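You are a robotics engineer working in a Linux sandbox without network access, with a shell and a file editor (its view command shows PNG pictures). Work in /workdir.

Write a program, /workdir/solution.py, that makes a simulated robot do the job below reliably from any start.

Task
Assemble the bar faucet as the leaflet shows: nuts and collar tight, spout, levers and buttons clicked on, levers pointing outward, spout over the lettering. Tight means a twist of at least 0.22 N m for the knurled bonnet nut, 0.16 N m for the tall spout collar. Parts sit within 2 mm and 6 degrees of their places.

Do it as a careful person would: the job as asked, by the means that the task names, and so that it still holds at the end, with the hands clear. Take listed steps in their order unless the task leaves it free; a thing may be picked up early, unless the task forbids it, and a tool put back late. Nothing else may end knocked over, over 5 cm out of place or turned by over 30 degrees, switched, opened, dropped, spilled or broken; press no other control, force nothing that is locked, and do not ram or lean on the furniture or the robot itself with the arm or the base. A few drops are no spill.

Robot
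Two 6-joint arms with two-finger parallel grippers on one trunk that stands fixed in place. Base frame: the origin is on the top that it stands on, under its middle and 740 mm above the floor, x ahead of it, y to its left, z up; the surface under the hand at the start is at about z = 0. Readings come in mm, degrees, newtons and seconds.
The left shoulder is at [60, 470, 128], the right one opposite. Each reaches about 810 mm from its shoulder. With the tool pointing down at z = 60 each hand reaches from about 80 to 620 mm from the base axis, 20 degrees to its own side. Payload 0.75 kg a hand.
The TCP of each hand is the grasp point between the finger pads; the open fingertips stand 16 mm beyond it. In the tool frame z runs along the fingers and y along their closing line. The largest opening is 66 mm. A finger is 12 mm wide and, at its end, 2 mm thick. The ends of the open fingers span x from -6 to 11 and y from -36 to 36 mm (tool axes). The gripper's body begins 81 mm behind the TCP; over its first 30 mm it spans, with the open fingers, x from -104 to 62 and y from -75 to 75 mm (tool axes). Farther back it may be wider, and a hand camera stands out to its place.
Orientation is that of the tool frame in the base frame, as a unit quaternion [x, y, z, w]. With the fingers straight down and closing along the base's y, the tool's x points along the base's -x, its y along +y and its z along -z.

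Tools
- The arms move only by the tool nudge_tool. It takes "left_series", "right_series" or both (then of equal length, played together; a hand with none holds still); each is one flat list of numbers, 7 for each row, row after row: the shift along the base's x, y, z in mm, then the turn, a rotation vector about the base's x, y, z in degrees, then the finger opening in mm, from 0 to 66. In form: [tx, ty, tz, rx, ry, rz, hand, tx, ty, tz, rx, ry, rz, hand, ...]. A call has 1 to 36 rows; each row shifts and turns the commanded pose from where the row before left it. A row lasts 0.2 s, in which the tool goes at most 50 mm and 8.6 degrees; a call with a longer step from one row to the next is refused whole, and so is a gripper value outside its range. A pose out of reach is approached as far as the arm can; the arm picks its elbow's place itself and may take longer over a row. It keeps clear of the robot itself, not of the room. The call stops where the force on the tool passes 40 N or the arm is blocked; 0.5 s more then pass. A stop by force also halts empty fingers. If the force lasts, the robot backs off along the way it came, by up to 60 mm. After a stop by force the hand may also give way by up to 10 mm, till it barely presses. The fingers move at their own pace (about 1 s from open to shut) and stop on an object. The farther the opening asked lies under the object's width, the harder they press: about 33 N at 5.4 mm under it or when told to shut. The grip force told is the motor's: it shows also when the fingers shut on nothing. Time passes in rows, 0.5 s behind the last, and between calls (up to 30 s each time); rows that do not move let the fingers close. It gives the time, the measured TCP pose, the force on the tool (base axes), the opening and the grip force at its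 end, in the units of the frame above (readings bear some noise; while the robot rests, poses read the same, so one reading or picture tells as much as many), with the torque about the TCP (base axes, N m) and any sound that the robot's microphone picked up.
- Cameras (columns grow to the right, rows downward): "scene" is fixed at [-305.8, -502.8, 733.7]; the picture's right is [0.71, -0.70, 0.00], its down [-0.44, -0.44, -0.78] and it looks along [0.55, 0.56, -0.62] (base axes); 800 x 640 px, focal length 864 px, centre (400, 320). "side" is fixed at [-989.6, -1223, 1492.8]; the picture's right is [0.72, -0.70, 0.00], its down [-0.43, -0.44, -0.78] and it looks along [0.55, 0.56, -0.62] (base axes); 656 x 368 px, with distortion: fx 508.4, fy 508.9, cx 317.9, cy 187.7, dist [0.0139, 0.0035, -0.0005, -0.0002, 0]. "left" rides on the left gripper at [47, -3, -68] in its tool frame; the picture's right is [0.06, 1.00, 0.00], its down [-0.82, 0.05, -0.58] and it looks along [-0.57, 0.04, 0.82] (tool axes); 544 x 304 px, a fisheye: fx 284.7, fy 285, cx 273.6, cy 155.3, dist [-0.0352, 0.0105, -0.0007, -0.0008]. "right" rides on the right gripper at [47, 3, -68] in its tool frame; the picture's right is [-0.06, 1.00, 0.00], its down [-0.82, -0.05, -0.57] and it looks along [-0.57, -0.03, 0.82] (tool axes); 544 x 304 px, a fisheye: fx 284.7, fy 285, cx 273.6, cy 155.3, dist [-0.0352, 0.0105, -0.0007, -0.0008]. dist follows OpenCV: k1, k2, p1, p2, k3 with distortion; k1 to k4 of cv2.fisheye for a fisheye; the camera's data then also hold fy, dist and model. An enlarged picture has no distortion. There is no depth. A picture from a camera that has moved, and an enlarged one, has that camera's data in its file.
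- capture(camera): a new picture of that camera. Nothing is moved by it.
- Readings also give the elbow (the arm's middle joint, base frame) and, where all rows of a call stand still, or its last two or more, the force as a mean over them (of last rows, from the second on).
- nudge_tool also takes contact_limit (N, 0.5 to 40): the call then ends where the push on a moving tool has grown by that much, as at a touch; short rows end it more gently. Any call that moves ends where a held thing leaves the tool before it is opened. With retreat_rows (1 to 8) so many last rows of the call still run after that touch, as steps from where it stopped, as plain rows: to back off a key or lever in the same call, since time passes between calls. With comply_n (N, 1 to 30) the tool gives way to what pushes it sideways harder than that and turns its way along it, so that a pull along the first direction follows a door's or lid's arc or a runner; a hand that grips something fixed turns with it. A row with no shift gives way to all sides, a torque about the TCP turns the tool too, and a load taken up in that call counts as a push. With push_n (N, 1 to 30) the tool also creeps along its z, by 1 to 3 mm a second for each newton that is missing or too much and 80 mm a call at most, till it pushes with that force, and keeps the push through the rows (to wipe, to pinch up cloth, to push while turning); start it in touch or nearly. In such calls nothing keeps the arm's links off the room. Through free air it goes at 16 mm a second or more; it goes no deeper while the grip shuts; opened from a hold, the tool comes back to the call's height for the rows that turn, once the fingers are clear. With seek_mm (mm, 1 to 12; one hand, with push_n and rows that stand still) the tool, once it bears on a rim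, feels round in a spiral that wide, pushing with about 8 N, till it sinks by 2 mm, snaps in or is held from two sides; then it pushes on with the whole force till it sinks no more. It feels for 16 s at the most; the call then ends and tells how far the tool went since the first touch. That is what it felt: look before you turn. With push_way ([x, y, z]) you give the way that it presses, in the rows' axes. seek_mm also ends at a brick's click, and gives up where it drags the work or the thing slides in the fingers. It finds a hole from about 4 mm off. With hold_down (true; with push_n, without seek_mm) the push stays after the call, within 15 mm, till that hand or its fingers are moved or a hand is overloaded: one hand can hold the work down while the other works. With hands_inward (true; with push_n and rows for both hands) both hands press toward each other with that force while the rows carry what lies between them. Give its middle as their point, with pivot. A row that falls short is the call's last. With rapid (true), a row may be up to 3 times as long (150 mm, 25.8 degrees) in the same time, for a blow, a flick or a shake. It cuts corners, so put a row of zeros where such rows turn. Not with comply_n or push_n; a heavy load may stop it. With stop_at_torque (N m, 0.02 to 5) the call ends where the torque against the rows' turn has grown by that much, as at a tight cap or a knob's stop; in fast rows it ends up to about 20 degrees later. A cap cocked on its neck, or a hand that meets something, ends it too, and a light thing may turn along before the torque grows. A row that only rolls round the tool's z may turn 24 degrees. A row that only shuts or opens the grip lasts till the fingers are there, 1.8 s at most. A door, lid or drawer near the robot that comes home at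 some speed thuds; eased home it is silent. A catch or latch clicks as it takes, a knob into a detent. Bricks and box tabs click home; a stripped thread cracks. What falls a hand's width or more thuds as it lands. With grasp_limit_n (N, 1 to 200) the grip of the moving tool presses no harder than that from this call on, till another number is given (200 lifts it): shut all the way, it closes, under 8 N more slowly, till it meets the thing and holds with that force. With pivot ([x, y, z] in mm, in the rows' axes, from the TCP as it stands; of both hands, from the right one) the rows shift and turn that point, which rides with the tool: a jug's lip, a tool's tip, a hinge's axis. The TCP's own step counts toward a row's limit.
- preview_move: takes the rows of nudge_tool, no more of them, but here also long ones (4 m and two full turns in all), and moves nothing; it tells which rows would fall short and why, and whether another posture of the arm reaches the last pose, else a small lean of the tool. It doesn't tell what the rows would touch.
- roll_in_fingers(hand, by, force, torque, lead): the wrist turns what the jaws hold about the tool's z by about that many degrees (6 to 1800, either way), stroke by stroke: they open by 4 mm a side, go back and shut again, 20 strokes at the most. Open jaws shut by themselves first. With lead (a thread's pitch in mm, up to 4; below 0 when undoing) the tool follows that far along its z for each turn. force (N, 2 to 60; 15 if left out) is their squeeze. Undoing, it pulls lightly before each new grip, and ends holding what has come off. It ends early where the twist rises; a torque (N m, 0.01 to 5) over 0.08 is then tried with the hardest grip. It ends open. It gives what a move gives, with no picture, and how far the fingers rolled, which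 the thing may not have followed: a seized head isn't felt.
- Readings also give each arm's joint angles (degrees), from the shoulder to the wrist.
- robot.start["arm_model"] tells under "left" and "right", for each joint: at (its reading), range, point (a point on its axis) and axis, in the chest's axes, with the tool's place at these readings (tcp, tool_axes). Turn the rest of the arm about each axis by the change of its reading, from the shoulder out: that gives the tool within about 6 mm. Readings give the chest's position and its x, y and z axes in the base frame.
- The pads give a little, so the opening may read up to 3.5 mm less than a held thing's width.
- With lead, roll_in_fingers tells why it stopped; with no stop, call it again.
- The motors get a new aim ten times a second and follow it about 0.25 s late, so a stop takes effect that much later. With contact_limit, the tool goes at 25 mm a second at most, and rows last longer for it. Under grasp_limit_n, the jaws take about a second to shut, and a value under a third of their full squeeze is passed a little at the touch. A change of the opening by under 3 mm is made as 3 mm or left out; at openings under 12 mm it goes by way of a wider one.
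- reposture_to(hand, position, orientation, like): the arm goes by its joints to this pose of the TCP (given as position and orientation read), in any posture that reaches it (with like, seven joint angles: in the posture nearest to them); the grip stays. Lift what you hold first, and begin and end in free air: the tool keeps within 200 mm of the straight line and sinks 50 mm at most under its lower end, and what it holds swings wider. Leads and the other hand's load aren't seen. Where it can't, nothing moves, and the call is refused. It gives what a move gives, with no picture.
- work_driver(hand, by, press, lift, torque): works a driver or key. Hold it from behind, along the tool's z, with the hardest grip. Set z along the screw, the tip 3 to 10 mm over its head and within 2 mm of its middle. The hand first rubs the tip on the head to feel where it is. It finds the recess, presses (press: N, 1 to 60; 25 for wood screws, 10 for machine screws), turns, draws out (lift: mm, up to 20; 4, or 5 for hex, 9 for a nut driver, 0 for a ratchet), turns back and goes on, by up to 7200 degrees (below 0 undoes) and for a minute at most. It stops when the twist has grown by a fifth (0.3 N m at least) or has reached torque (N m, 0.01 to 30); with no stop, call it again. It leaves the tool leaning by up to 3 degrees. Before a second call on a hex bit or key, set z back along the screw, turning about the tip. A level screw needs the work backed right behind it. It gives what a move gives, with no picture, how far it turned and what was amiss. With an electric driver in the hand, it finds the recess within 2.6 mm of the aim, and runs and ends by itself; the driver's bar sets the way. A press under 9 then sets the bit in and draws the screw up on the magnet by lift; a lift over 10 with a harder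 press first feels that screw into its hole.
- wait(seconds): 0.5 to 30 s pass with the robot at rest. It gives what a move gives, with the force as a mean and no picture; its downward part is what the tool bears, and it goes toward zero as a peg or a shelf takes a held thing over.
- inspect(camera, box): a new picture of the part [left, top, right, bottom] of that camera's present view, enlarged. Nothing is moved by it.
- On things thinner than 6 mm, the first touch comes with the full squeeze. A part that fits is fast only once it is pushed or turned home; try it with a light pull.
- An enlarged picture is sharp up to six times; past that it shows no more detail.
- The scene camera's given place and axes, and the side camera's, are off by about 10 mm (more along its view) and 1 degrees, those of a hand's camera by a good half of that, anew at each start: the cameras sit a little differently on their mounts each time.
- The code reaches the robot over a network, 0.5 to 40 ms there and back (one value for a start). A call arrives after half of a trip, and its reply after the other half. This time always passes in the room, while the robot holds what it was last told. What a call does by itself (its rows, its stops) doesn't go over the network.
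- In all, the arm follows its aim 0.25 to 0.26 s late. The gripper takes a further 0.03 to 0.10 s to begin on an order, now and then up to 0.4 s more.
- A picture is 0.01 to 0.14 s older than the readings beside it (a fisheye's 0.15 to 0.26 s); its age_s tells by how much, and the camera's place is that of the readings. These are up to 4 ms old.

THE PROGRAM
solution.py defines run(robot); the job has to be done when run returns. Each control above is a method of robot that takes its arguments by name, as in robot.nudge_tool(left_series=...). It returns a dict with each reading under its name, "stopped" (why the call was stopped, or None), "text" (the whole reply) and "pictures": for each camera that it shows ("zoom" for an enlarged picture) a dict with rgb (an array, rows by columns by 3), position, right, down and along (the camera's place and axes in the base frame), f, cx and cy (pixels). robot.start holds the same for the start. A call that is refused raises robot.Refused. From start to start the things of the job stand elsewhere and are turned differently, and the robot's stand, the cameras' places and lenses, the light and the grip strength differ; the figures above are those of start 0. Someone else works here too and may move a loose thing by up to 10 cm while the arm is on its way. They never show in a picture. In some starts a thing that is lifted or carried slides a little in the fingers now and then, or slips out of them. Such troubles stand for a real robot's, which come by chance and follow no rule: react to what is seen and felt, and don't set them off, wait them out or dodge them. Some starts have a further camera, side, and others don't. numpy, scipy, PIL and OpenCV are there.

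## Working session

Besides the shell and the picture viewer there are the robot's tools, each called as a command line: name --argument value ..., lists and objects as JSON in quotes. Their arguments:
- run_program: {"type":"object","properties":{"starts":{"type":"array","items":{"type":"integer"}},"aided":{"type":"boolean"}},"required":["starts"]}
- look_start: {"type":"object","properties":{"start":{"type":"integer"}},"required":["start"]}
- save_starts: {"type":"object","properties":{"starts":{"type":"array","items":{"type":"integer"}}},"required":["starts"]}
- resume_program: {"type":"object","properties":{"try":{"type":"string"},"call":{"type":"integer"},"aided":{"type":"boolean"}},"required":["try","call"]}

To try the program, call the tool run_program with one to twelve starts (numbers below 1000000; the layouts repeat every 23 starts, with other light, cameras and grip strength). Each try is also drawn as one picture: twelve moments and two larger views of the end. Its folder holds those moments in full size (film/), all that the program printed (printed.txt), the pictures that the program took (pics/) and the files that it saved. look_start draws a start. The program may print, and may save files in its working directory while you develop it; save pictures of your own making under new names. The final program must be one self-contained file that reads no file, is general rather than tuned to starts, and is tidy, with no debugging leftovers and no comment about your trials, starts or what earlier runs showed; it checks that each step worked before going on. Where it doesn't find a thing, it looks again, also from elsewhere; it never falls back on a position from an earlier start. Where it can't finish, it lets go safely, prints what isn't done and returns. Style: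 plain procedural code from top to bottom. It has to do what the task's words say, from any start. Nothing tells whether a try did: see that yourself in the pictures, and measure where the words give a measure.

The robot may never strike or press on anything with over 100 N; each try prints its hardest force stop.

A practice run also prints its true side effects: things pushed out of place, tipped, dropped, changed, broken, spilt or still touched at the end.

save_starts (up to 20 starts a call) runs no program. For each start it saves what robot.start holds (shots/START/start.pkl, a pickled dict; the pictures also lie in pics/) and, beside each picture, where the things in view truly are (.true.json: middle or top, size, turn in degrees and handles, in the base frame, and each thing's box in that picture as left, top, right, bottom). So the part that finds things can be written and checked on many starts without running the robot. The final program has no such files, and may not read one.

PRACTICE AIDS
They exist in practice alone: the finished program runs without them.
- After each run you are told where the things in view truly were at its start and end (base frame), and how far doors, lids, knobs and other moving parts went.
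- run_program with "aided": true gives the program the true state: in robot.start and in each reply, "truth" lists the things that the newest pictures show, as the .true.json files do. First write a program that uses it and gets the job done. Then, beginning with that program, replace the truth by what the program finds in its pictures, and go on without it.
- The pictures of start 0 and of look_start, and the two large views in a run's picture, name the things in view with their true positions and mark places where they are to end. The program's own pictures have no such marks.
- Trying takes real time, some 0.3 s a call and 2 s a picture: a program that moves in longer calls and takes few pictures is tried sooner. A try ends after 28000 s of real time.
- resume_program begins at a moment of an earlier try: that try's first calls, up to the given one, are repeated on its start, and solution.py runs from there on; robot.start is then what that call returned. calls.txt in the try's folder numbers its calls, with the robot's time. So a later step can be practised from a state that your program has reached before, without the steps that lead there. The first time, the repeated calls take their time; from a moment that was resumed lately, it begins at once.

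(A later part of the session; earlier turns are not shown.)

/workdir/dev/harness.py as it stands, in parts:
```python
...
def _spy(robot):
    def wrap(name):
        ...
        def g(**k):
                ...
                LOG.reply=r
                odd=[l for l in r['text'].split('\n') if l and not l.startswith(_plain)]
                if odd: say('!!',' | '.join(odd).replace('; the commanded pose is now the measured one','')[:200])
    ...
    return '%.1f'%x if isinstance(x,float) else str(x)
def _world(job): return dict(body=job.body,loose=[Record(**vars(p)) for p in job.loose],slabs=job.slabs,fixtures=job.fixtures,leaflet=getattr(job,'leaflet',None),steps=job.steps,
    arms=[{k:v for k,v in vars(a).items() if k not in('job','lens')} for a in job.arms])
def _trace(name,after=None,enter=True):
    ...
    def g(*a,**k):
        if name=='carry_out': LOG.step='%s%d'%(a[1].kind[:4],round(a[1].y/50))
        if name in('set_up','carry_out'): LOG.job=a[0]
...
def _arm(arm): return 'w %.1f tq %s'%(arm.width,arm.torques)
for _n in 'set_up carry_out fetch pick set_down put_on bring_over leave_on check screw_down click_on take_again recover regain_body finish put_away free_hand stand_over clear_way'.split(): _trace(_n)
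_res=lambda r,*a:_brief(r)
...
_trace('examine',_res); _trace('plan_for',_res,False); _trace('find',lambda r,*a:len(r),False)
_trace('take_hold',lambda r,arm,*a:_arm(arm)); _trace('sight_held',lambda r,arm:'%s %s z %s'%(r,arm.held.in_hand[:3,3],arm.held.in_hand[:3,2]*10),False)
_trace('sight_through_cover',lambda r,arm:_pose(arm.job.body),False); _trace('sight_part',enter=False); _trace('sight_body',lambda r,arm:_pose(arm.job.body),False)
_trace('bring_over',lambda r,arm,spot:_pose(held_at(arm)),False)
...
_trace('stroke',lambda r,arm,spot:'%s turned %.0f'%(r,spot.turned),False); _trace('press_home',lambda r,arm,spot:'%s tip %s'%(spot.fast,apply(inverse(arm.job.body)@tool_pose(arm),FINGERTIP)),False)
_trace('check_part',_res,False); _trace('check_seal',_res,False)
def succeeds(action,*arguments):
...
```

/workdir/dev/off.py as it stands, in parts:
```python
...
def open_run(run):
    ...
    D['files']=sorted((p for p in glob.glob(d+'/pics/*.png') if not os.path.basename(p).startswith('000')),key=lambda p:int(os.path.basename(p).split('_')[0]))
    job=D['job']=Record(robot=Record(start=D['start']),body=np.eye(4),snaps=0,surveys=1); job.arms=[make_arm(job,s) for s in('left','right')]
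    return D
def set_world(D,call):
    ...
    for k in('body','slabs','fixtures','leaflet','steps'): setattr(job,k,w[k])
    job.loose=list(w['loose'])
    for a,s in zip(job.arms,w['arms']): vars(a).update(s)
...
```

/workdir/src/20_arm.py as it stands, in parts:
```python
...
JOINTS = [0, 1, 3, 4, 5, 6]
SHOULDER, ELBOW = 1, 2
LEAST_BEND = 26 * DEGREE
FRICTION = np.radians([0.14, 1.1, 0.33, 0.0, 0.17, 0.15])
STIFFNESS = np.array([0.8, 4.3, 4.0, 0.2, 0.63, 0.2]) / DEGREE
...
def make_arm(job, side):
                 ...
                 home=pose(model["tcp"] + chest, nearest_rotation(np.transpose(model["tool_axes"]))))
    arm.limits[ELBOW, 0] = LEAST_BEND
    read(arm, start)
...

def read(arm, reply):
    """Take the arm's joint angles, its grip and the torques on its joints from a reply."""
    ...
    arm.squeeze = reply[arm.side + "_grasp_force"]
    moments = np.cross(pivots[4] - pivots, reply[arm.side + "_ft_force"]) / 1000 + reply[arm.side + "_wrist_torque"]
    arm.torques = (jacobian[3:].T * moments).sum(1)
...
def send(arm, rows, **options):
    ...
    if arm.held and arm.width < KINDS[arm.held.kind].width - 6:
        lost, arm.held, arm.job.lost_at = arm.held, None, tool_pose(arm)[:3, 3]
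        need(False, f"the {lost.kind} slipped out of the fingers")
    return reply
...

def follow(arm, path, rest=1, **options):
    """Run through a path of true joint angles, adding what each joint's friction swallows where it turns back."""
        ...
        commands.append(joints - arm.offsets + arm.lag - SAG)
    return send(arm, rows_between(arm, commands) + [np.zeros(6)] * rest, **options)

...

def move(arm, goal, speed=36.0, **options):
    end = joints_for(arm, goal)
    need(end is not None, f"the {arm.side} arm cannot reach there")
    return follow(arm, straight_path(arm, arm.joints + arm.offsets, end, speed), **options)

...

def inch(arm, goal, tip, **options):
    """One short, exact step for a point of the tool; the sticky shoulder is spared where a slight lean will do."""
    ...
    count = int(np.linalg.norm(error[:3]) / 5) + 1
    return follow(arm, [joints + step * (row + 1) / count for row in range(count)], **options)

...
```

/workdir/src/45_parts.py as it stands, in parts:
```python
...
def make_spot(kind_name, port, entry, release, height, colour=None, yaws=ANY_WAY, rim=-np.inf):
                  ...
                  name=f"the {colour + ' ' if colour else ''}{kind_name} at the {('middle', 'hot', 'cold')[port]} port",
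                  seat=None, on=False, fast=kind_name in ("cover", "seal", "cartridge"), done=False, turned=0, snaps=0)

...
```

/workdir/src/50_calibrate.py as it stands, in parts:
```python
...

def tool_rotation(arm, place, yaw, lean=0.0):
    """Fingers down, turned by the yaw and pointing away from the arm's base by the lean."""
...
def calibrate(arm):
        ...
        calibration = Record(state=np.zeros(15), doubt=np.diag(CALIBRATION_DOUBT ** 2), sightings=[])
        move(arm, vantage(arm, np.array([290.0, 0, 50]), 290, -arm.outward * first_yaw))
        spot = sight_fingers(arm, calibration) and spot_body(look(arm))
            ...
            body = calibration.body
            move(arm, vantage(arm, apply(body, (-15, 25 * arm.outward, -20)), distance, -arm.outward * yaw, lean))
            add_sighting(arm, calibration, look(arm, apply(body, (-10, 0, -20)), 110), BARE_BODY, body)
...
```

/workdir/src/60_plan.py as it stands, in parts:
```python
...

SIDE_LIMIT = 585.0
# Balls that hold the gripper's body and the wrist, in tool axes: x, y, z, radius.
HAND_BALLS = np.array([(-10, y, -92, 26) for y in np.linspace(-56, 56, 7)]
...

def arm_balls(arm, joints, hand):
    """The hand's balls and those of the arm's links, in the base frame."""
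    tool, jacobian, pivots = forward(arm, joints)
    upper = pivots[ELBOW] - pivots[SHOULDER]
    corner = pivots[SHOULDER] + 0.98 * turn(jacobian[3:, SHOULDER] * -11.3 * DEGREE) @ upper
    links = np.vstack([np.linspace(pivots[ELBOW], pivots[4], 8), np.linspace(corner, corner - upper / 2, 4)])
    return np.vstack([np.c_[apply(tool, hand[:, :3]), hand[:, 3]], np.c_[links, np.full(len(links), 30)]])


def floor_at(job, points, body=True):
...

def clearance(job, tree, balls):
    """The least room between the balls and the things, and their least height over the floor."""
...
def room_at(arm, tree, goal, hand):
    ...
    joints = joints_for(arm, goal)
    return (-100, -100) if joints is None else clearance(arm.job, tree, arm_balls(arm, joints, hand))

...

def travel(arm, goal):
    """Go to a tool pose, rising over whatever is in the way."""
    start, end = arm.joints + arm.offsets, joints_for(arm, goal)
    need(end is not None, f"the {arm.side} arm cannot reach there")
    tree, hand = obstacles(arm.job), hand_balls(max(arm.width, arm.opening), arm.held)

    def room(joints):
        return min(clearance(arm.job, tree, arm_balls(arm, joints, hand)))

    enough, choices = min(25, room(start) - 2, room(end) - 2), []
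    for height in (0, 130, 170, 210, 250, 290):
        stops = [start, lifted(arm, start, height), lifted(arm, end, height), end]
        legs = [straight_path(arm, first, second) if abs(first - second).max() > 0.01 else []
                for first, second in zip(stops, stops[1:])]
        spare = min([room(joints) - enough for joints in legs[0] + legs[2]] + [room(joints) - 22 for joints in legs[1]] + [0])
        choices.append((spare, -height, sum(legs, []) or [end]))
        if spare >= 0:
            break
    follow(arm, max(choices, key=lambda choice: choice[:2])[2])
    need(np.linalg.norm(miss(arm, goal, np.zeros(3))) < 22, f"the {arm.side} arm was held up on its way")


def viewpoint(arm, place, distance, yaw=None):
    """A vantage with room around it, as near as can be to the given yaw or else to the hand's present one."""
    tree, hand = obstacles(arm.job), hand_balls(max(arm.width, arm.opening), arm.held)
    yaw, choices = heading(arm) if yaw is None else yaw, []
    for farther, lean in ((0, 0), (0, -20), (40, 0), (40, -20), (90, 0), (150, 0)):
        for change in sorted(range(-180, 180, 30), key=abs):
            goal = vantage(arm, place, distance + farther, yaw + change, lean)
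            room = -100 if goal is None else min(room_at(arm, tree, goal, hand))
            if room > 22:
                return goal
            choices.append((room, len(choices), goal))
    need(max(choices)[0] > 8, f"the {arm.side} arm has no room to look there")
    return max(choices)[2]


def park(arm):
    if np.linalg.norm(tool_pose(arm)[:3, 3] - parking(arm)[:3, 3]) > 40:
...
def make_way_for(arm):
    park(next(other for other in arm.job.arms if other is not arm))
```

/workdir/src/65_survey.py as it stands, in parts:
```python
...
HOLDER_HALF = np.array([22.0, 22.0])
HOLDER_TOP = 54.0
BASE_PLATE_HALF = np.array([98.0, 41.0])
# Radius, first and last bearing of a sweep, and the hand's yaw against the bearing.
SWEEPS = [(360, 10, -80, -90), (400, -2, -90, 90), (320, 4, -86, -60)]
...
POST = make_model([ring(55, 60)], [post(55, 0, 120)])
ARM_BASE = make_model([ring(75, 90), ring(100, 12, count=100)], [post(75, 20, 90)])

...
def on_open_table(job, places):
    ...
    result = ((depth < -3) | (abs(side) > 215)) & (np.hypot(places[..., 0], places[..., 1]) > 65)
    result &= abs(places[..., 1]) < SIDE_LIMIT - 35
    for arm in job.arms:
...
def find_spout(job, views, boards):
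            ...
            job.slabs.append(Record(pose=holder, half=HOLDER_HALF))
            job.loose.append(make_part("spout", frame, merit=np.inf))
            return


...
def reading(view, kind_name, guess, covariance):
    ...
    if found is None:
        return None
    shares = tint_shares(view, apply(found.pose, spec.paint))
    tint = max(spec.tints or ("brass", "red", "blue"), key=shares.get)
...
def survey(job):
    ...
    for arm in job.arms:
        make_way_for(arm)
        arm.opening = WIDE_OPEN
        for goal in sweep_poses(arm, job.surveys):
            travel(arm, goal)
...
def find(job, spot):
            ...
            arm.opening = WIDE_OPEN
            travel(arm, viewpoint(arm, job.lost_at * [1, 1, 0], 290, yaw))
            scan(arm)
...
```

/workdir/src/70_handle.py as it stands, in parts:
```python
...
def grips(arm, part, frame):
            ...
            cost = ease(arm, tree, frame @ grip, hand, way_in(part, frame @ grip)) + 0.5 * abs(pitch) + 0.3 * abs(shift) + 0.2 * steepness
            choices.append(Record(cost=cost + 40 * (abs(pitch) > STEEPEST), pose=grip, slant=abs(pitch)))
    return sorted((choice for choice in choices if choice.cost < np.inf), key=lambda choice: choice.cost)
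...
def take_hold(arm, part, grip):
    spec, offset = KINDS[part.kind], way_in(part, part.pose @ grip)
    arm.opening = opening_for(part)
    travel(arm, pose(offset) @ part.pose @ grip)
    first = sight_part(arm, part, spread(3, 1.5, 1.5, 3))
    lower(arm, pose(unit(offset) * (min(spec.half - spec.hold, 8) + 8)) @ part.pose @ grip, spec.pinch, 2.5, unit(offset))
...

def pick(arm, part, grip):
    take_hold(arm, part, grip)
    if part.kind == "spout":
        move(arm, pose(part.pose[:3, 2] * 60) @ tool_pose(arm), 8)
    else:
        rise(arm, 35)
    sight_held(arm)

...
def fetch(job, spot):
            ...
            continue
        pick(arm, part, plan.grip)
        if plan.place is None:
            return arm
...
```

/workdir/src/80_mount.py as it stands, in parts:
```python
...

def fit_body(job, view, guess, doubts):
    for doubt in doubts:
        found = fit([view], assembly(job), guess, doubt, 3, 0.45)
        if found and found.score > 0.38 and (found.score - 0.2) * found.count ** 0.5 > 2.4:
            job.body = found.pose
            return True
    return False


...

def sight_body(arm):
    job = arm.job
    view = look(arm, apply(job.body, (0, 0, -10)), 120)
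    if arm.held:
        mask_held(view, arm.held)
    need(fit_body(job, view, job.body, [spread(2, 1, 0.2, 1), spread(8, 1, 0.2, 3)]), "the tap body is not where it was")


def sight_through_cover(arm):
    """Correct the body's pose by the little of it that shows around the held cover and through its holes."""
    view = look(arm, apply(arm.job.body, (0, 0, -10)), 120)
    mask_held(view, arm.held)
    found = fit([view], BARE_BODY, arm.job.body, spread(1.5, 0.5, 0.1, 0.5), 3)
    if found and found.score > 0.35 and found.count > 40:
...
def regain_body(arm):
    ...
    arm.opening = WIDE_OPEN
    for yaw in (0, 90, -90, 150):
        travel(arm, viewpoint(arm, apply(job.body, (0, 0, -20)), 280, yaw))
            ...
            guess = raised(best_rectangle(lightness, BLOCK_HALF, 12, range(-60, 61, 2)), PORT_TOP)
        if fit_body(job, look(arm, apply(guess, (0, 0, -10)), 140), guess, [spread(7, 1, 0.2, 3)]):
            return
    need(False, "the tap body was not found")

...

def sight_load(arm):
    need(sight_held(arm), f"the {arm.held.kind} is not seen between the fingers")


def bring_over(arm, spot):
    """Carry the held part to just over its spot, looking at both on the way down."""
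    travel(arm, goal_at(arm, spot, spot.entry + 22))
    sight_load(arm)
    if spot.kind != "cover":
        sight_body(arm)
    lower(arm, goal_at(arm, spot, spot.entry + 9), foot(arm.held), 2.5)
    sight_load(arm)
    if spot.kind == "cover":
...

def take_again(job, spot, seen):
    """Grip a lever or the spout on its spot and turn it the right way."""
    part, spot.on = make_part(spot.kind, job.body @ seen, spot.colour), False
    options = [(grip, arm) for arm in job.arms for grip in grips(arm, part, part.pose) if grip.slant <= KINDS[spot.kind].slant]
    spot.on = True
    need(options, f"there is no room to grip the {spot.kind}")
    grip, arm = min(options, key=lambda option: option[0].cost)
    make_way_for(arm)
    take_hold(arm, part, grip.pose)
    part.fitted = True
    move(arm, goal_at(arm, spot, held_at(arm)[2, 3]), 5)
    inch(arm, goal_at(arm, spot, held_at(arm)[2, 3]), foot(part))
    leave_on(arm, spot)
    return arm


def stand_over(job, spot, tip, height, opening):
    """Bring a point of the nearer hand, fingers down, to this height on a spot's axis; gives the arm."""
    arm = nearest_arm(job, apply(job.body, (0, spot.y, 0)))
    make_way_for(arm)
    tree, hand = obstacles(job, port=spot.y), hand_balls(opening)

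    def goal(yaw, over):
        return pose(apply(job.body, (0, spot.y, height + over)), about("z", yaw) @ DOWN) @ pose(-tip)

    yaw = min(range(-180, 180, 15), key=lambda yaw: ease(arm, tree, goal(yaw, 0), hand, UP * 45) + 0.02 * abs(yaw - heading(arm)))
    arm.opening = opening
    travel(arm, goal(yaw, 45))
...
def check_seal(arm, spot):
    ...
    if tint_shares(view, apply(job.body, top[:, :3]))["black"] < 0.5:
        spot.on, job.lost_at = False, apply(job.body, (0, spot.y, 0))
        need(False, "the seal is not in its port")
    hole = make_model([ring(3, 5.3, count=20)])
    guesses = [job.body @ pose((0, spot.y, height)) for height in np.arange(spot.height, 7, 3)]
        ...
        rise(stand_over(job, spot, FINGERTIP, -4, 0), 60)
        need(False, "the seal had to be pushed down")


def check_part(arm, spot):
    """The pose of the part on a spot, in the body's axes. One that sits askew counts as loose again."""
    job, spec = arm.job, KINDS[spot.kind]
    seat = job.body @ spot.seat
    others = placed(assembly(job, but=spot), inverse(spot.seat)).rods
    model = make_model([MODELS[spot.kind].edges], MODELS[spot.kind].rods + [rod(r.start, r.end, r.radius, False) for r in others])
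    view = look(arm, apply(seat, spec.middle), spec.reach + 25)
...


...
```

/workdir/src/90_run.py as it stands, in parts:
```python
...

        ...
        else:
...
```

```bash
cd /workdir && cat > /tmp/e4.py <<'EOF'
exec(open('dev/ed.py').read())
# --- arm
sub('20_arm.py','LEAST_BEND = 26 * DEGREE\n','')
sub('20_arm.py','SHOULDER, ELBOW = 1, 2','SHOULDER, ELBOW, WRIST = 1, 2, 4')
sub('20_arm.py','arm.limits[ELBOW, 0] = LEAST_BEND','arm.limits[[ELBOW, WRIST], 0] = np.radians([26, 12])')
sub('20_arm.py','np.cross(pivots[4] - pivots,','np.cross(pivots[WRIST] - pivots,')
sub('20_arm.py','def follow(arm, path, rest=1, **options):','def follow(arm, path, rest=3):')
sub('20_arm.py','[np.zeros(6)] * rest, **options)','[np.zeros(6)] * rest)')
sub('20_arm.py','def move(arm, goal, speed=36.0, **options):','def move(arm, goal, speed=36.0):')
sub('20_arm.py','end, speed), **options)','end, speed))')
sub('20_arm.py','def inch(arm, goal, tip, **options):','def inch(arm, goal, tip):')
sub('20_arm.py','for row in range(count)], **options)','for row in range(count)], rest=1)')
sub('20_arm.py','def read(arm, reply):','''def other_arm(arm):
    return next(other for other in arm.job.arms if other is not arm)


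def read(arm, reply):''')
# --- calibrate
func('50_calibrate.py','vantage','''
def vantage(arm, place, distance, yaw, lean):
    """The tool pose from which the camera sees the place clear of the fingers."""
    rotation = tool_rotation(arm, place, yaw, lean)
    return pose(place - rotation @ (arm.mount[:3, 3] + distance * SIGHT), rotation)


def face(arm, place, distance, yaw, lean=0):
    """Go straight to a vantage, leaning further outward if it is out of reach."""
    goals = [vantage(arm, place, distance, yaw, lean + more) for more in range(0, 50, 5)]
    move(arm, next((goal for goal in goals if joints_for(arm, goal) is not None), goals[0]))
''')
sub('50_calibrate.py','def tool_rotation(arm, place, yaw, lean=0.0):','def tool_rotation(arm, place, yaw, lean):')
sub('50_calibrate.py','move(arm, vantage(arm, np.array([290.0, 0, 50]), 290, -arm.outward * first_yaw))','face(arm, np.array([290.0, 0, 50]), 290, -arm.outward * first_yaw)')
sub('50_calibrate.py','move(arm, vantage(arm, apply(body, (-15, 25 * arm.outward, -20)), distance, -arm.outward * yaw, lean))','face(arm, apply(body, (-15, 25 * arm.outward, -20)), distance, -arm.outward * yaw, lean)')
# --- plan
sub('60_plan.py','SIDE_LIMIT = 585.0\n','''# A wall stands to the left, at job.wall; to the right lies other people's work.
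NEAREST_WALL, SIDE_LIMIT = 575.0, 630.0
''')
func('60_plan.py','arm_balls','''
def arm_balls(arm, joints, hand):
    """The hand's balls and those of the forearm and the broad upper arm, in the base frame."""
    tool, jacobian, pivots = forward(arm, joints)
    hinge = jacobian[3:, SHOULDER]
    corner = pivots[SHOULDER] + 0.98 * turn(hinge * -11.3 * DEGREE) @ (pivots[ELBOW] - pivots[SHOULDER])
    links = np.vstack([np.linspace(pivots[ELBOW], pivots[WRIST], 8), corner + 25 * hinge, corner - 25 * hinge])
    return np.vstack([np.c_[apply(tool, hand[:, :3]), hand[:, 3]], np.c_[links, np.full(len(links), 26)]])
''')
func('60_plan.py','clearance','''
def clearance(arm, tree, joints, hand):
    """The least room between the arm and the things, the wall or its own base, and its least height over the floor."""
    balls = arm_balls(arm, joints, hand)
    centres, radii = balls[:, :3], balls[:, 3]
    room = np.min([tree.query(centres, distance_upper_bound=100)[0], arm.job.wall - centres[:, 1], SIDE_LIMIT + centres[:, 1]], 0)
    x, y, z = (apply(forward(arm, joints - arm.offsets)[0], hand[:, :3]) - arm.pivots[0] * [1, 1, 0]).T
    from_base = np.maximum(np.hypot(x, y) - 103 - 0.2 * z, z - 90) - hand[:, 3]
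    return min((room - radii).min(), from_base.min(), 50), (centres[:, 2] - radii - floor_at(arm.job, centres)).min()
''')
sub('60_plan.py','else clearance(arm.job, tree, arm_balls(arm, joints, hand))','else clearance(arm, tree, joints, hand)')
func('60_plan.py','lifted','''
def lifted(arm, joints, height, radius=0):
    """Joint angles that hold the tool at this height over where it is, or farther out at this radius, leaning if need be."""
    tool = forward(arm, joints)[0]
    span = (tool[:3, 3] - arm.pivots[0]) * [1, 1, 0]
    place = tool[:3, 3] + UP * max(height - tool[2, 3], 0) + unit(span) * max(radius - np.linalg.norm(span), 0)
    for lean in range(0, 60, 6):
        result = joints_for(arm, pose(place, turn(np.cross(unit(span), UP) * lean * DEGREE) @ tool[:3, :3]))
        if result is not None:
            return result
    return joints
''')
func('60_plan.py','travel','''
def travel(arm, goal):
    """Go to a tool pose, rising over whatever is in the way and reaching out where the elbow would meet the wall."""
    start, end = arm.joints + arm.offsets, joints_for(arm, goal)
    need(end is not None, f"the {arm.side} arm cannot reach there")
    tree, hand = obstacles(arm.job), hand_balls(max(arm.width, arm.opening), arm.held)

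    def room(joints):
        return min(clearance(arm, tree, joints, hand))

    enough, choices = min(20, room(start) - 2, room(end) - 2), []
    for height, radius in product((0, 130, 170, 210, 250, 290), (0, 330)):
        stops = [start, lifted(arm, start, height, radius), lifted(arm, end, height, radius), end]
        legs = [straight_path(arm, first, second) if abs(first - second).max() > 0.01 else []
                for first, second in zip(stops, stops[1:])]
        spare = min([room(joints) - enough for joints in legs[0] + legs[2]] + [room(joints) - 20 for joints in legs[1]] + [0])
        choices.append((spare, sum(legs, []) or [end]))
        if spare >= 0:
            break
    follow(arm, max(choices, key=lambda choice: choice[0])[1])
    need(np.linalg.norm(miss(arm, goal, np.zeros(3))) < 22, f"the {arm.side} arm was held up on its way")
''')
func('60_plan.py','viewpoint','''
def viewpoint(arm, place, distance, yaw=None):
    """A vantage with room around it, as upright and as near to the given yaw, or else the hand's present one, as can be."""
    tree, hand = obstacles(arm.job), hand_balls(max(arm.width, arm.opening), arm.held)
    yaw, choices = heading(arm) if yaw is None else yaw, []
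    ways = product((0, 40, 90, 150), (0, 10, 20, 30, 45, -15, -30), range(-180, 180, 30))
    for farther, lean, change in sorted(ways, key=lambda way: way[0] + 2.5 * abs(way[1]) + 0.45 * abs(way[2])):
        goal = vantage(arm, place, distance + farther, yaw + change, lean)
        sight = np.linspace(place + ring(9, 4, count=6)[:, :3], apply(goal, arm.mount[:3, 3]), 30)[2:].reshape(-1, 3)
        choices.append((min(room_at(arm, tree, goal, hand)), goal))
        if choices[-1][0] > 22 and (sight[:, 2] > floor_at(arm.job, sight)).all():
            return goal
    room, goal = max(choices, key=lambda choice: min(choice[0], 22))
    need(room > 8, f"the {arm.side} arm has no room to look there")
    return goal
''')
sub('60_plan.py','park(next(other for other in arm.job.arms if other is not arm))','park(other_arm(arm))')
# --- survey
sub('65_survey.py','ARM_BASE = make_model([ring(75, 90), ring(100, 12, count=100)], [post(75, 20, 90)])','ARM_BASE = make_model([ring(75, 90), ring(96, 12, count=100)], [post(75, 20, 90)])')
sub('65_survey.py','abs(places[..., 1]) < SIDE_LIMIT - 35','abs(places[..., 1]) < 550')
sub('65_survey.py','HOLDER_TOP = 54.0\n','HOLDER_TOP = 54.0\nHOLDER_TO_WALL = 942.0\n')
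sub('65_survey.py','''            job.loose.append(make_part("spout", frame, merit=np.inf))
''','''            job.loose.append(make_part("spout", frame, merit=np.inf))
            job.wall = np.clip(holder[1, 3] + HOLDER_TO_WALL, NEAREST_WALL, SIDE_LIMIT)
''')
sub('65_survey.py','job.lost_at * [1, 1, 0], 290, yaw))','job.lost_at * [1, 1, 0] + 36 * UP, 255, yaw))')
# --- handle
func('70_handle.py','sight_held','''
def fit_held(view, part, tool, slack):
    """Find a held part in a picture: nearly as it lay in the fingers, or else slid and swung between them. Gives its pose."""
    best, clearest = None, 0
    for slide, swing, tries in ((2.5, 6, 6), (6, 20, 16)):
        doubt = in_axes(tool[:3, :3], np.diag(np.r_[slide, slack, slide, np.radians([1, swing, 2])] ** 2))
        found = fit([view], MODELS[part.kind], tool @ part.in_hand, doubt, tries)
        if found and (found.score - 0.25) * found.count ** 0.5 > clearest:
            best, clearest = found.pose, (found.score - 0.19) * found.count ** 0.5
            if found.score > 0.45:
                break
    return best


def sight_held(arm):
    """Look how a part lies between the fingers; tells whether it was seen. The spout is too near the lens for that."""
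    part = arm.held
    if part.kind == "spout":
        return False
    view = look(arm, apply(tool_pose(arm), part.in_hand[:3, 3]), KINDS[part.kind].reach + 22)
    found = fit_held(view, part, view.tool, 0.5)
    if found is not None:
        part.in_hand = inverse(view.tool) @ found
    return found is not None
''')
sub('70_handle.py','''            choices.append(Record(cost=cost + 40 * (abs(pitch) > STEEPEST), pose=grip, slant=abs(pitch)))''',
'''            cost += 30 * sum(abs(twist_between(tried, frame @ grip) * np.repeat([1, 40], 3)).max() < 15 for tried in arm.job.tried_grips)
            choices.append(Record(cost=cost + 40 * (abs(pitch) > STEEPEST), pose=grip, slant=abs(pitch)))''')
sub('70_handle.py','''    arm.opening = opening_for(part)
    travel(arm, pose(offset) @ part.pose @ grip)''','''    arm.opening = opening_for(part)
    arm.job.tried_grips.append(part.pose @ grip)
    travel(arm, pose(offset) @ part.pose @ grip)''')
sub('70_handle.py','''def pick(arm, part, grip):
    take_hold(arm, part, grip)
    if part.kind == "spout":
        move(arm, pose(part.pose[:3, 2] * 60) @ tool_pose(arm), 8)
    else:
        rise(arm, 35)
''','''def lift(arm):
    if arm.held.kind == "spout":
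        move(arm, pose(arm.held.pose[:3, 2] * 60) @ tool_pose(arm), 8)
    else:
        rise(arm, 35)
''')
sub('70_handle.py','''        pick(arm, part, plan.grip)
''','''        take_hold(arm, part, plan.grip)
        lift(arm)
''')
# --- mount
sub('80_mount.py','''        if found and found.score > 0.38 and (found.score - 0.2) * found.count ** 0.5 > 2.4:
            job.body = found.pose
            return True
    return False
''','''        if found and found.score > 0.38 and (found.score - 0.2) * found.count ** 0.5 > 2.4 and abs(found.pose[2, 3] - PORT_TOP) < 3:
            return found.pose
    return None
''')
sub('80_mount.py','def fit_body(job, view, guess, doubts):\n','def fit_body(job, view, guess, doubts=(spread(2, 1, 0.2, 1), spread(8, 1, 0.2, 3))):\n    """The pose in which a picture shows the tap body with all that is on it, or None."""\n')
func('80_mount.py','sight_body','''
def sight_body(arm):
    job = arm.job
    for _ in range(2):
        view = look(arm, apply(job.body, (0, 0, -10)), 120)
        if arm.held:
            mask_held(view, arm.held)
        body = fit_body(job, view, job.body)
        if body is not None:
            job.body = body
            return
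    need(False, "the tap body is not where it was")
''')
sub('80_mount.py','for yaw in (0, 90, -90, 150):','for yaw in RANDOM.uniform(-60, 60) + np.array([0, 90, -90, 180]):')
sub('80_mount.py','''        if fit_body(job, look(arm, apply(guess, (0, 0, -10)), 140), guess, [spread(7, 1, 0.2, 3)]):
            return
''','''        body = fit_body(job, look(arm, apply(guess, (0, 0, -10)), 140), guess, [spread(7, 1, 0.2, 3)])
        if body is not None:
            job.body = body
            return
''')
func('80_mount.py','sight_load','''
def watch_spout(arm):
    """Look from the other hand how the held spout hangs over the tap body; tells whether both were seen."""
    job, viewer, place = arm.job, other_arm(arm), apply(arm.job.body, (-20, 0, 75))
    for yaw, lean in ((20, 45), (-10, 40), (50, 35)):
        travel(viewer, vantage(viewer, place, 320, yaw * viewer.outward, lean))
        view = look(viewer, place, 150)
        body, spout = fit_body(job, view, job.body), fit_held(view, arm.held, tool_pose(arm), 1.2)
        if body is not None and spout is not None:
            arm.held.in_hand = inverse(tool_pose(arm)) @ job.body @ inverse(body) @ spout
            return True
    return False


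def sight_load(arm):
    need((watch_spout if arm.held.kind == "spout" else sight_held)(arm), f"the {arm.held.kind} is not seen between the fingers")
''')
sub('80_mount.py','''    sight_load(arm)
    if spot.kind != "cover":
        sight_body(arm)
''','''    if spot.kind != "cover":
        sight_body(arm)
    sight_load(arm)
''')
sub('80_mount.py','''    travel(arm, goal_at(arm, spot, spot.entry + 22))
''','''    make_way_for(arm)
    travel(arm, goal_at(arm, spot, spot.entry + 22))
''')
func('80_mount.py','take_again','''
def take_again(job, spot, seen):
    """Grip a part where it is seen on its spot; gives the arm."""
    part, spot.on = make_part(spot.kind, job.body @ seen, spot.colour), False
    options = [(grip, arm) for arm in job.arms for grip in grips(arm, part, part.pose) if grip.slant <= KINDS[spot.kind].slant]
    spot.on = True
    need(options, f"there is no room to grip the {spot.kind}")
    grip, arm = min(options, key=lambda option: option[0].cost)
    make_way_for(arm)
    take_hold(arm, part, grip.pose)
    part.home = None
    return arm


def put_on_anew(arm, spot):
    spot.on = False
    lift(arm)
    put_on(arm, spot)


def turn_straight(arm, spot):
    """Turn a held lever or spout the right way on its spot."""
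    arm.held.fitted = True
    move(arm, goal_at(arm, spot, held_at(arm)[2, 3]), 5)
    inch(arm, goal_at(arm, spot, held_at(arm)[2, 3]), foot(arm.held))
    leave_on(arm, spot)
''')
sub('80_mount.py','''        spot.on, job.lost_at = False, apply(job.body, (0, spot.y, 0))
        need(False, "the seal is not in its port")
''','''        return None
''')
sub('80_mount.py','''        need(False, "the seal had to be pushed down")
''','''        need(False, "the seal had to be pushed down")
    return spot.seat
''')
func('80_mount.py','check_part','''
def check_part(arm, spot):
    """The pose, in the body's axes, in which a part shows on its spot or askew over it; or None."""
    job, spec = arm.job, KINDS[spot.kind]
    seat = job.body @ spot.seat
    others = placed(assembly(job, but=spot), inverse(spot.seat)).rods
    model = make_model([MODELS[spot.kind].edges], MODELS[spot.kind].rods + [rod(r.start, r.end, r.radius, False) for r in others])
    view = look(arm, apply(seat, spec.middle), spec.reach + 25)
    found = fit([view], model, seat, spread(0.7, 2, 1, 4), 4, 0.5)
    if not found or found.score < 0.38:
        found = fit([view], model, raised(seat, (spot.entry - spot.height) / 2), spread(4, 12, 8, 15), 16, 0.55)
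        if not found or evidence(view, model, found.pose) < 1.7:
            return None
    seen = inverse(job.body) @ found.pose
    return seen if seen[2, 3] > spot.height - 2.8 else None


def seated(spot, seen):
    if seen is None:
        return False
    shift = seen[:3, 3] - spot.seat[:3, 3]
    return np.hypot(*shift[:2]) < 2.5 and abs(shift[2]) < 4 and angle_between(seen[:3, 2], UP) < 5
''')
func('80_mount.py','check','''
def check(job, spot, arm):
    """Look at the part on a spot from where the given hand is, and from new sides unless it looks right; gives its pose or None."""
    place, yaw = apply(job.body @ spot.seat, KINDS[spot.kind].middle), RANDOM.uniform(-30, 30)
    for side in (None, -50, 50)[arm is None or spot.kind in ("cover", "spout"):]:
        if side is not None:
            arm = arm or nearest_arm(job, place)
            make_way_for(arm)
            arm.opening = WIDE_OPEN
            travel(arm, viewpoint(arm, place, 140 + KINDS[spot.kind].reach, yaw + side))
        sight_body(arm)
        seen = check_seal(arm, spot) if spot.kind == "seal" else check_part(arm, spot)
        if seated(spot, seen):
            break
    return seen
''')
sub('45_parts.py','fast=kind_name in ("cover", "seal", "cartridge"), done','fast=False, done')
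func('90_run.py','carry_out','''
def carry_out(job, spot):
    """Put a part on its spot, set it straight and make it fast, looking at it after each of these."""
    arm = next((arm for arm in job.arms if arm.held), None)
    if not spot.on:
        arm = arm or fetch(job, spot)
        put_on(arm, spot)
    for _ in range(6):
        seen = check(job, spot, arm)
        askew = seated(spot, seen) and spot.kind in ("lever", "spout") and angle_between(seen[:3, 0], spot.seat[:3, 0]) > 3.5
        if spot.fast and not askew or seated(spot, seen) and spot.kind in ("cover", "seal", "cartridge"):
            return
        if seen is None:
            spot.on, job.lost_at = False, apply(job.body, spot.seat[:3, 3])
            need(False, f"the {spot.kind} is not on its spot")
        if not seated(spot, seen):
            arm = take_again(job, spot, seen)
            put_on_anew(arm, spot)
        elif askew or spot.kind == "spout":
            arm = take_again(job, spot, seen)
            turn_straight(arm, spot)
        else:
            arm = screw_down(job, spot) if spot.kind in TIGHT else click_on(job, spot)
    need(False, f"the {spot.kind} does not come home")
''')
func('90_run.py','put_away','''
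def put_away(arm):
    """Set down what a hand holds: where it was picked up, or else on the bare table."""
    part, place = arm.held, arm.held.home
    make_way_for(arm)
    sight_held(arm)
    if place is None or part.kind != "spout" and ways_down(arm, obstacles(arm.job), place, [0], part, part.in_hand, 30)[0][0] == np.inf:
        place = free_place(arm, part, part.in_hand, [arm])
    need(place is not None or part.home is not None, f"there is no room to set down the {part.kind}")
    set_down(arm, part.home if place is None else place)
''')
func('90_run.py','recover','''
def recover(job, spot):
    """After a mishap: free the hands, find the tap body again and set down what is held, but for the spout."""
    if job.dropped_at is not None and spot.seat is not None:
        spot.on |= np.hypot(*(job.dropped_at - apply(job.body, spot.seat[:3, 3]))[:2]) < 20
    job.dropped_at = None
    for arm in job.arms:
        free_hand(arm)
    regain_body(min(job.arms, key=lambda arm: (arm.held is not None, np.linalg.norm(tool_pose(arm)[:3, 3] - job.body[:3, 3]))))
    for arm in job.arms:
        if arm.held and arm.held.kind != "spout":
            put_away(arm)
''')
sub('90_run.py','succeeds(recover, job) for','succeeds(recover, job, spot) for')
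sub('90_run.py','''    job = Record(robot=robot, steps=leaflet_steps(), body=body_at(290, 0, 0), loose=[], slabs=[], fixtures=[], snaps=0, surveys=0)
    job.arms, job.lost_at = [make_arm(job, side) for side in ("left", "right")], None
''','''    job = Record(robot=robot, steps=leaflet_steps(), body=body_at(290, 0, 0), wall=NEAREST_WALL, loose=[], slabs=[], fixtures=[],
                 tried_grips=[], lost_at=None, dropped_at=None, snaps=0, surveys=0)
    job.arms = [make_arm(job, side) for side in ("left", "right")]
''')
sub('20_arm.py','''        lost, arm.held, arm.job.lost_at = arm.held, None, tool_pose(arm)[:3, 3]
''','''        lost, arm.held = arm.held, None
        arm.job.lost_at = arm.job.dropped_at = apply(tool_pose(arm), lost.in_hand[:3, 3])
''')
EOF
cp -r src /tmp/src_032 && python /tmp/e4.py && sed -i "s/body=np.eye(4),snaps=0,surveys=1)/body=np.eye(4),snaps=0,surveys=1,wall=575.,tried_grips=[],lost_at=None,dropped_at=None)/; s/    job.loose=list(w\['loose'\])/    job.loose=list(w['loose']); job.wall=w.get('wall',job.wall)/" dev/off.py && sed -i "s/def _world(job): return dict(body=job.body,/def _world(job): return dict(wall=job.wall,body=job.body,/; s/fetch pick set_down/fetch lift put_on_anew turn_straight set_down/; s/_trace('take_hold',lambda r,arm,\*a:_arm(arm));/_trace('take_hold',lambda r,arm,*a:_arm(arm)); _trace('watch_spout',lambda r,arm:'%s %s z %s at %s'%(r,arm.held.in_hand[:3,3],arm.held.in_hand[:3,2]*10,_pose(held_at(arm))),False);/; s/if l and not l.startswith(_plain)\]/if l and not l.startswith(_plain+('hardest press',))]/" dev/harness.py && sed -i 's/take_hold (left|right)| fetch/ lift | fetch/' lg && ./mk && grep -n "fast" src/*.py | cut -c1-150
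```

```text
src/45_parts.py:84:                  seat=None, on=False, fast=False, done=False, turned=0, snaps=0)
src/80_mount.py:276:    spot.fast, spot.seat[2, 3] = True, spot.height
src/80_mount.py:286:    spot.fast = arm.job.snaps > spot.snaps
src/90_run.py:21:    """Put a part on its spot, set it straight and make it fast, looking at it after each of these."""
src/90_run.py:29:        if spot.fast and not askew or seated(spot, seen) and spot.kind in ("cover", "seal", "cartridge"):
```

```bash
cd /workdir; wc -l src/*.py; ls dev; cat mk; cat dev/off.py
```

```text
   24 src/00_head.py
   59 src/10_geometry.py
  224 src/20_arm.py
  305 src/30_vision.py
   35 src/40_models.py
   96 src/45_parts.py
  136 src/50_calibrate.py
  132 src/60_plan.py
  300 src/65_survey.py
  241 src/70_handle.py
  353 src/80_mount.py
  117 src/90_run.py
 2022 total
Tb_scene1.pkl
a1.py
a2.py
a3.py
a4.py
a5.py
a6.py
a7.py
a8.py
a9.py
armx.py
b1.py
b2.py
b3.py
b4.py
b5.py
b6.py
b7.py
ba.py
c1.py
c2.py
c3.py
c4.py
c5.py
c6.py
cal.py
cal006.pkl
ck.py
d1.py
d2.py
d3.py
e1.py
e2.py
e3.py
e4.py
e5.py
ed.py
f1.py
f2.py
f3.py
f4.py
f5.py
f6.py
few.py
g1.py
g2.py
g3.py
g4.py
g5.py
harness.py
harness_old.py
kin.py
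mo.py
mv.py
off.py
off_old.py
oldcal.pkl
pf.py
plot.py
pr.py
show.py
sp.py
sp2.py
sv.py
t1.py
vis.py
x1.py
x2.py
x3.py
x4.py
x5.py
x6.py
x7.py
x8.py
xlib.py
xprobe.py
#!/bin/bash
# ./mk [experiment file]: build solution.py with the dev harness
cd /workdir; cat src/*.py dev/harness.py $1 > solution.py; python -c "import ast;ast.parse(open('solution.py').read())"
import pickle,glob,sys,time,os
sys.path.insert(0,'dev')
from plot import *
exec(''.join(open(f).read() for f in sorted(glob.glob('src/*.py'))))
np.set_printoptions(precision=2,suppress=True,linewidth=170)
def draw(v,model,frame,im=None,col=(0,255,0),sc=1,gamma=.75,all=False):
    if im is None: im=cv2.resize((255*(v.rgb[...,::-1]/255.)**gamma).astype(np.uint8),None,fx=sc,fy=sc,interpolation=cv2.INTER_CUBIC if sc>1 else cv2.INTER_AREA)
    if model is not None and frame is not None:
        px=project(v,visible_edges(v,model,frame)[:,:3]) if all else edges_in_picture(v,model,frame)[1]
        for u in (px+.5)*sc-.5:
            if abs(u).max()<4000: cv2.circle(im,(int(u[0]*16),int(u[1]*16)),12,col,-1,cv2.LINE_AA,4)
    return im
def text(im,t,y=12): cv2.putText(im,t,(3,y),0,0.42,(0,255,255),1,cv2.LINE_AA); return im
def open_run(run):
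    d=glob.glob('runs/%s'%run)[0]; D=dict(view=[],fit=[],move=[],world=[],start=[],dir=d); f=open(d+'/log.pkl','rb')
    while True:
        try: k,x=pickle.load(f); D[k].append(x)
        except Exception: break
    D['start']=D['start'][0]['start']; D['views']=D['view']; D['fits']=D['fit']
    for f in D['fits']:
        if isinstance(f['model'],str): f['name']=f['model']; f['model']=MODELS.get(f['model'],BARE_BODY)
    D['files']=sorted((p for p in glob.glob(d+'/pics/*.png') if not os.path.basename(p).startswith('000')),key=lambda p:int(os.path.basename(p).split('_')[0]))
    job=D['job']=Record(robot=Record(start=D['start']),body=np.eye(4),snaps=0,surveys=1,wall=575.,tried_grips=[],lost_at=None,dropped_at=None); job.arms=[make_arm(job,s) for s in('left','right')]
    return D
def set_world(D,call):
    w=[w for w in D['world'] if w['call']<=call][-1] if any(w['call']<=call for w in D['world']) else D['world'][0]; job=D['job']
    for k in('body','slabs','fixtures','leaflet','steps'): setattr(job,k,w[k])
    job.loose=list(w['loose']); job.wall=w.get('wall',job.wall)
    for a,s in zip(job.arms,w['arms']): vars(a).update(s)
    return job
def get_view(D,i):
    e=D['views'][i]; a=D['job'].arms[e['side']=='right']
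    for k in('joints','width','offsets','mount','table'): setattr(a,k,e[k])
    d=e['shift']-a.shift; a.shift=a.shift+d; a.pivots=a.pivots+d; a.home=pose(d)@a.home
    rgb=cv2.imread(D['files'][e['n']-1])[...,::-1].copy() if e['n'] else D['start']['pictures'][e['side']]['rgb']
    v=make_view(a,{**e['pic'],'rgb':rgb}); v.tag=e['tag']; v.index=i; v.body=e['body']; return v
def true_things(start):
    import json
    seen={}
    for f in glob.glob('/workdir/shots/%d/pics/*.true.json'%(start%23)):
        for t in json.load(open(f))['things']: seen[t['name'],tuple(t['centre'])]=t
    return list(seen.values())
```

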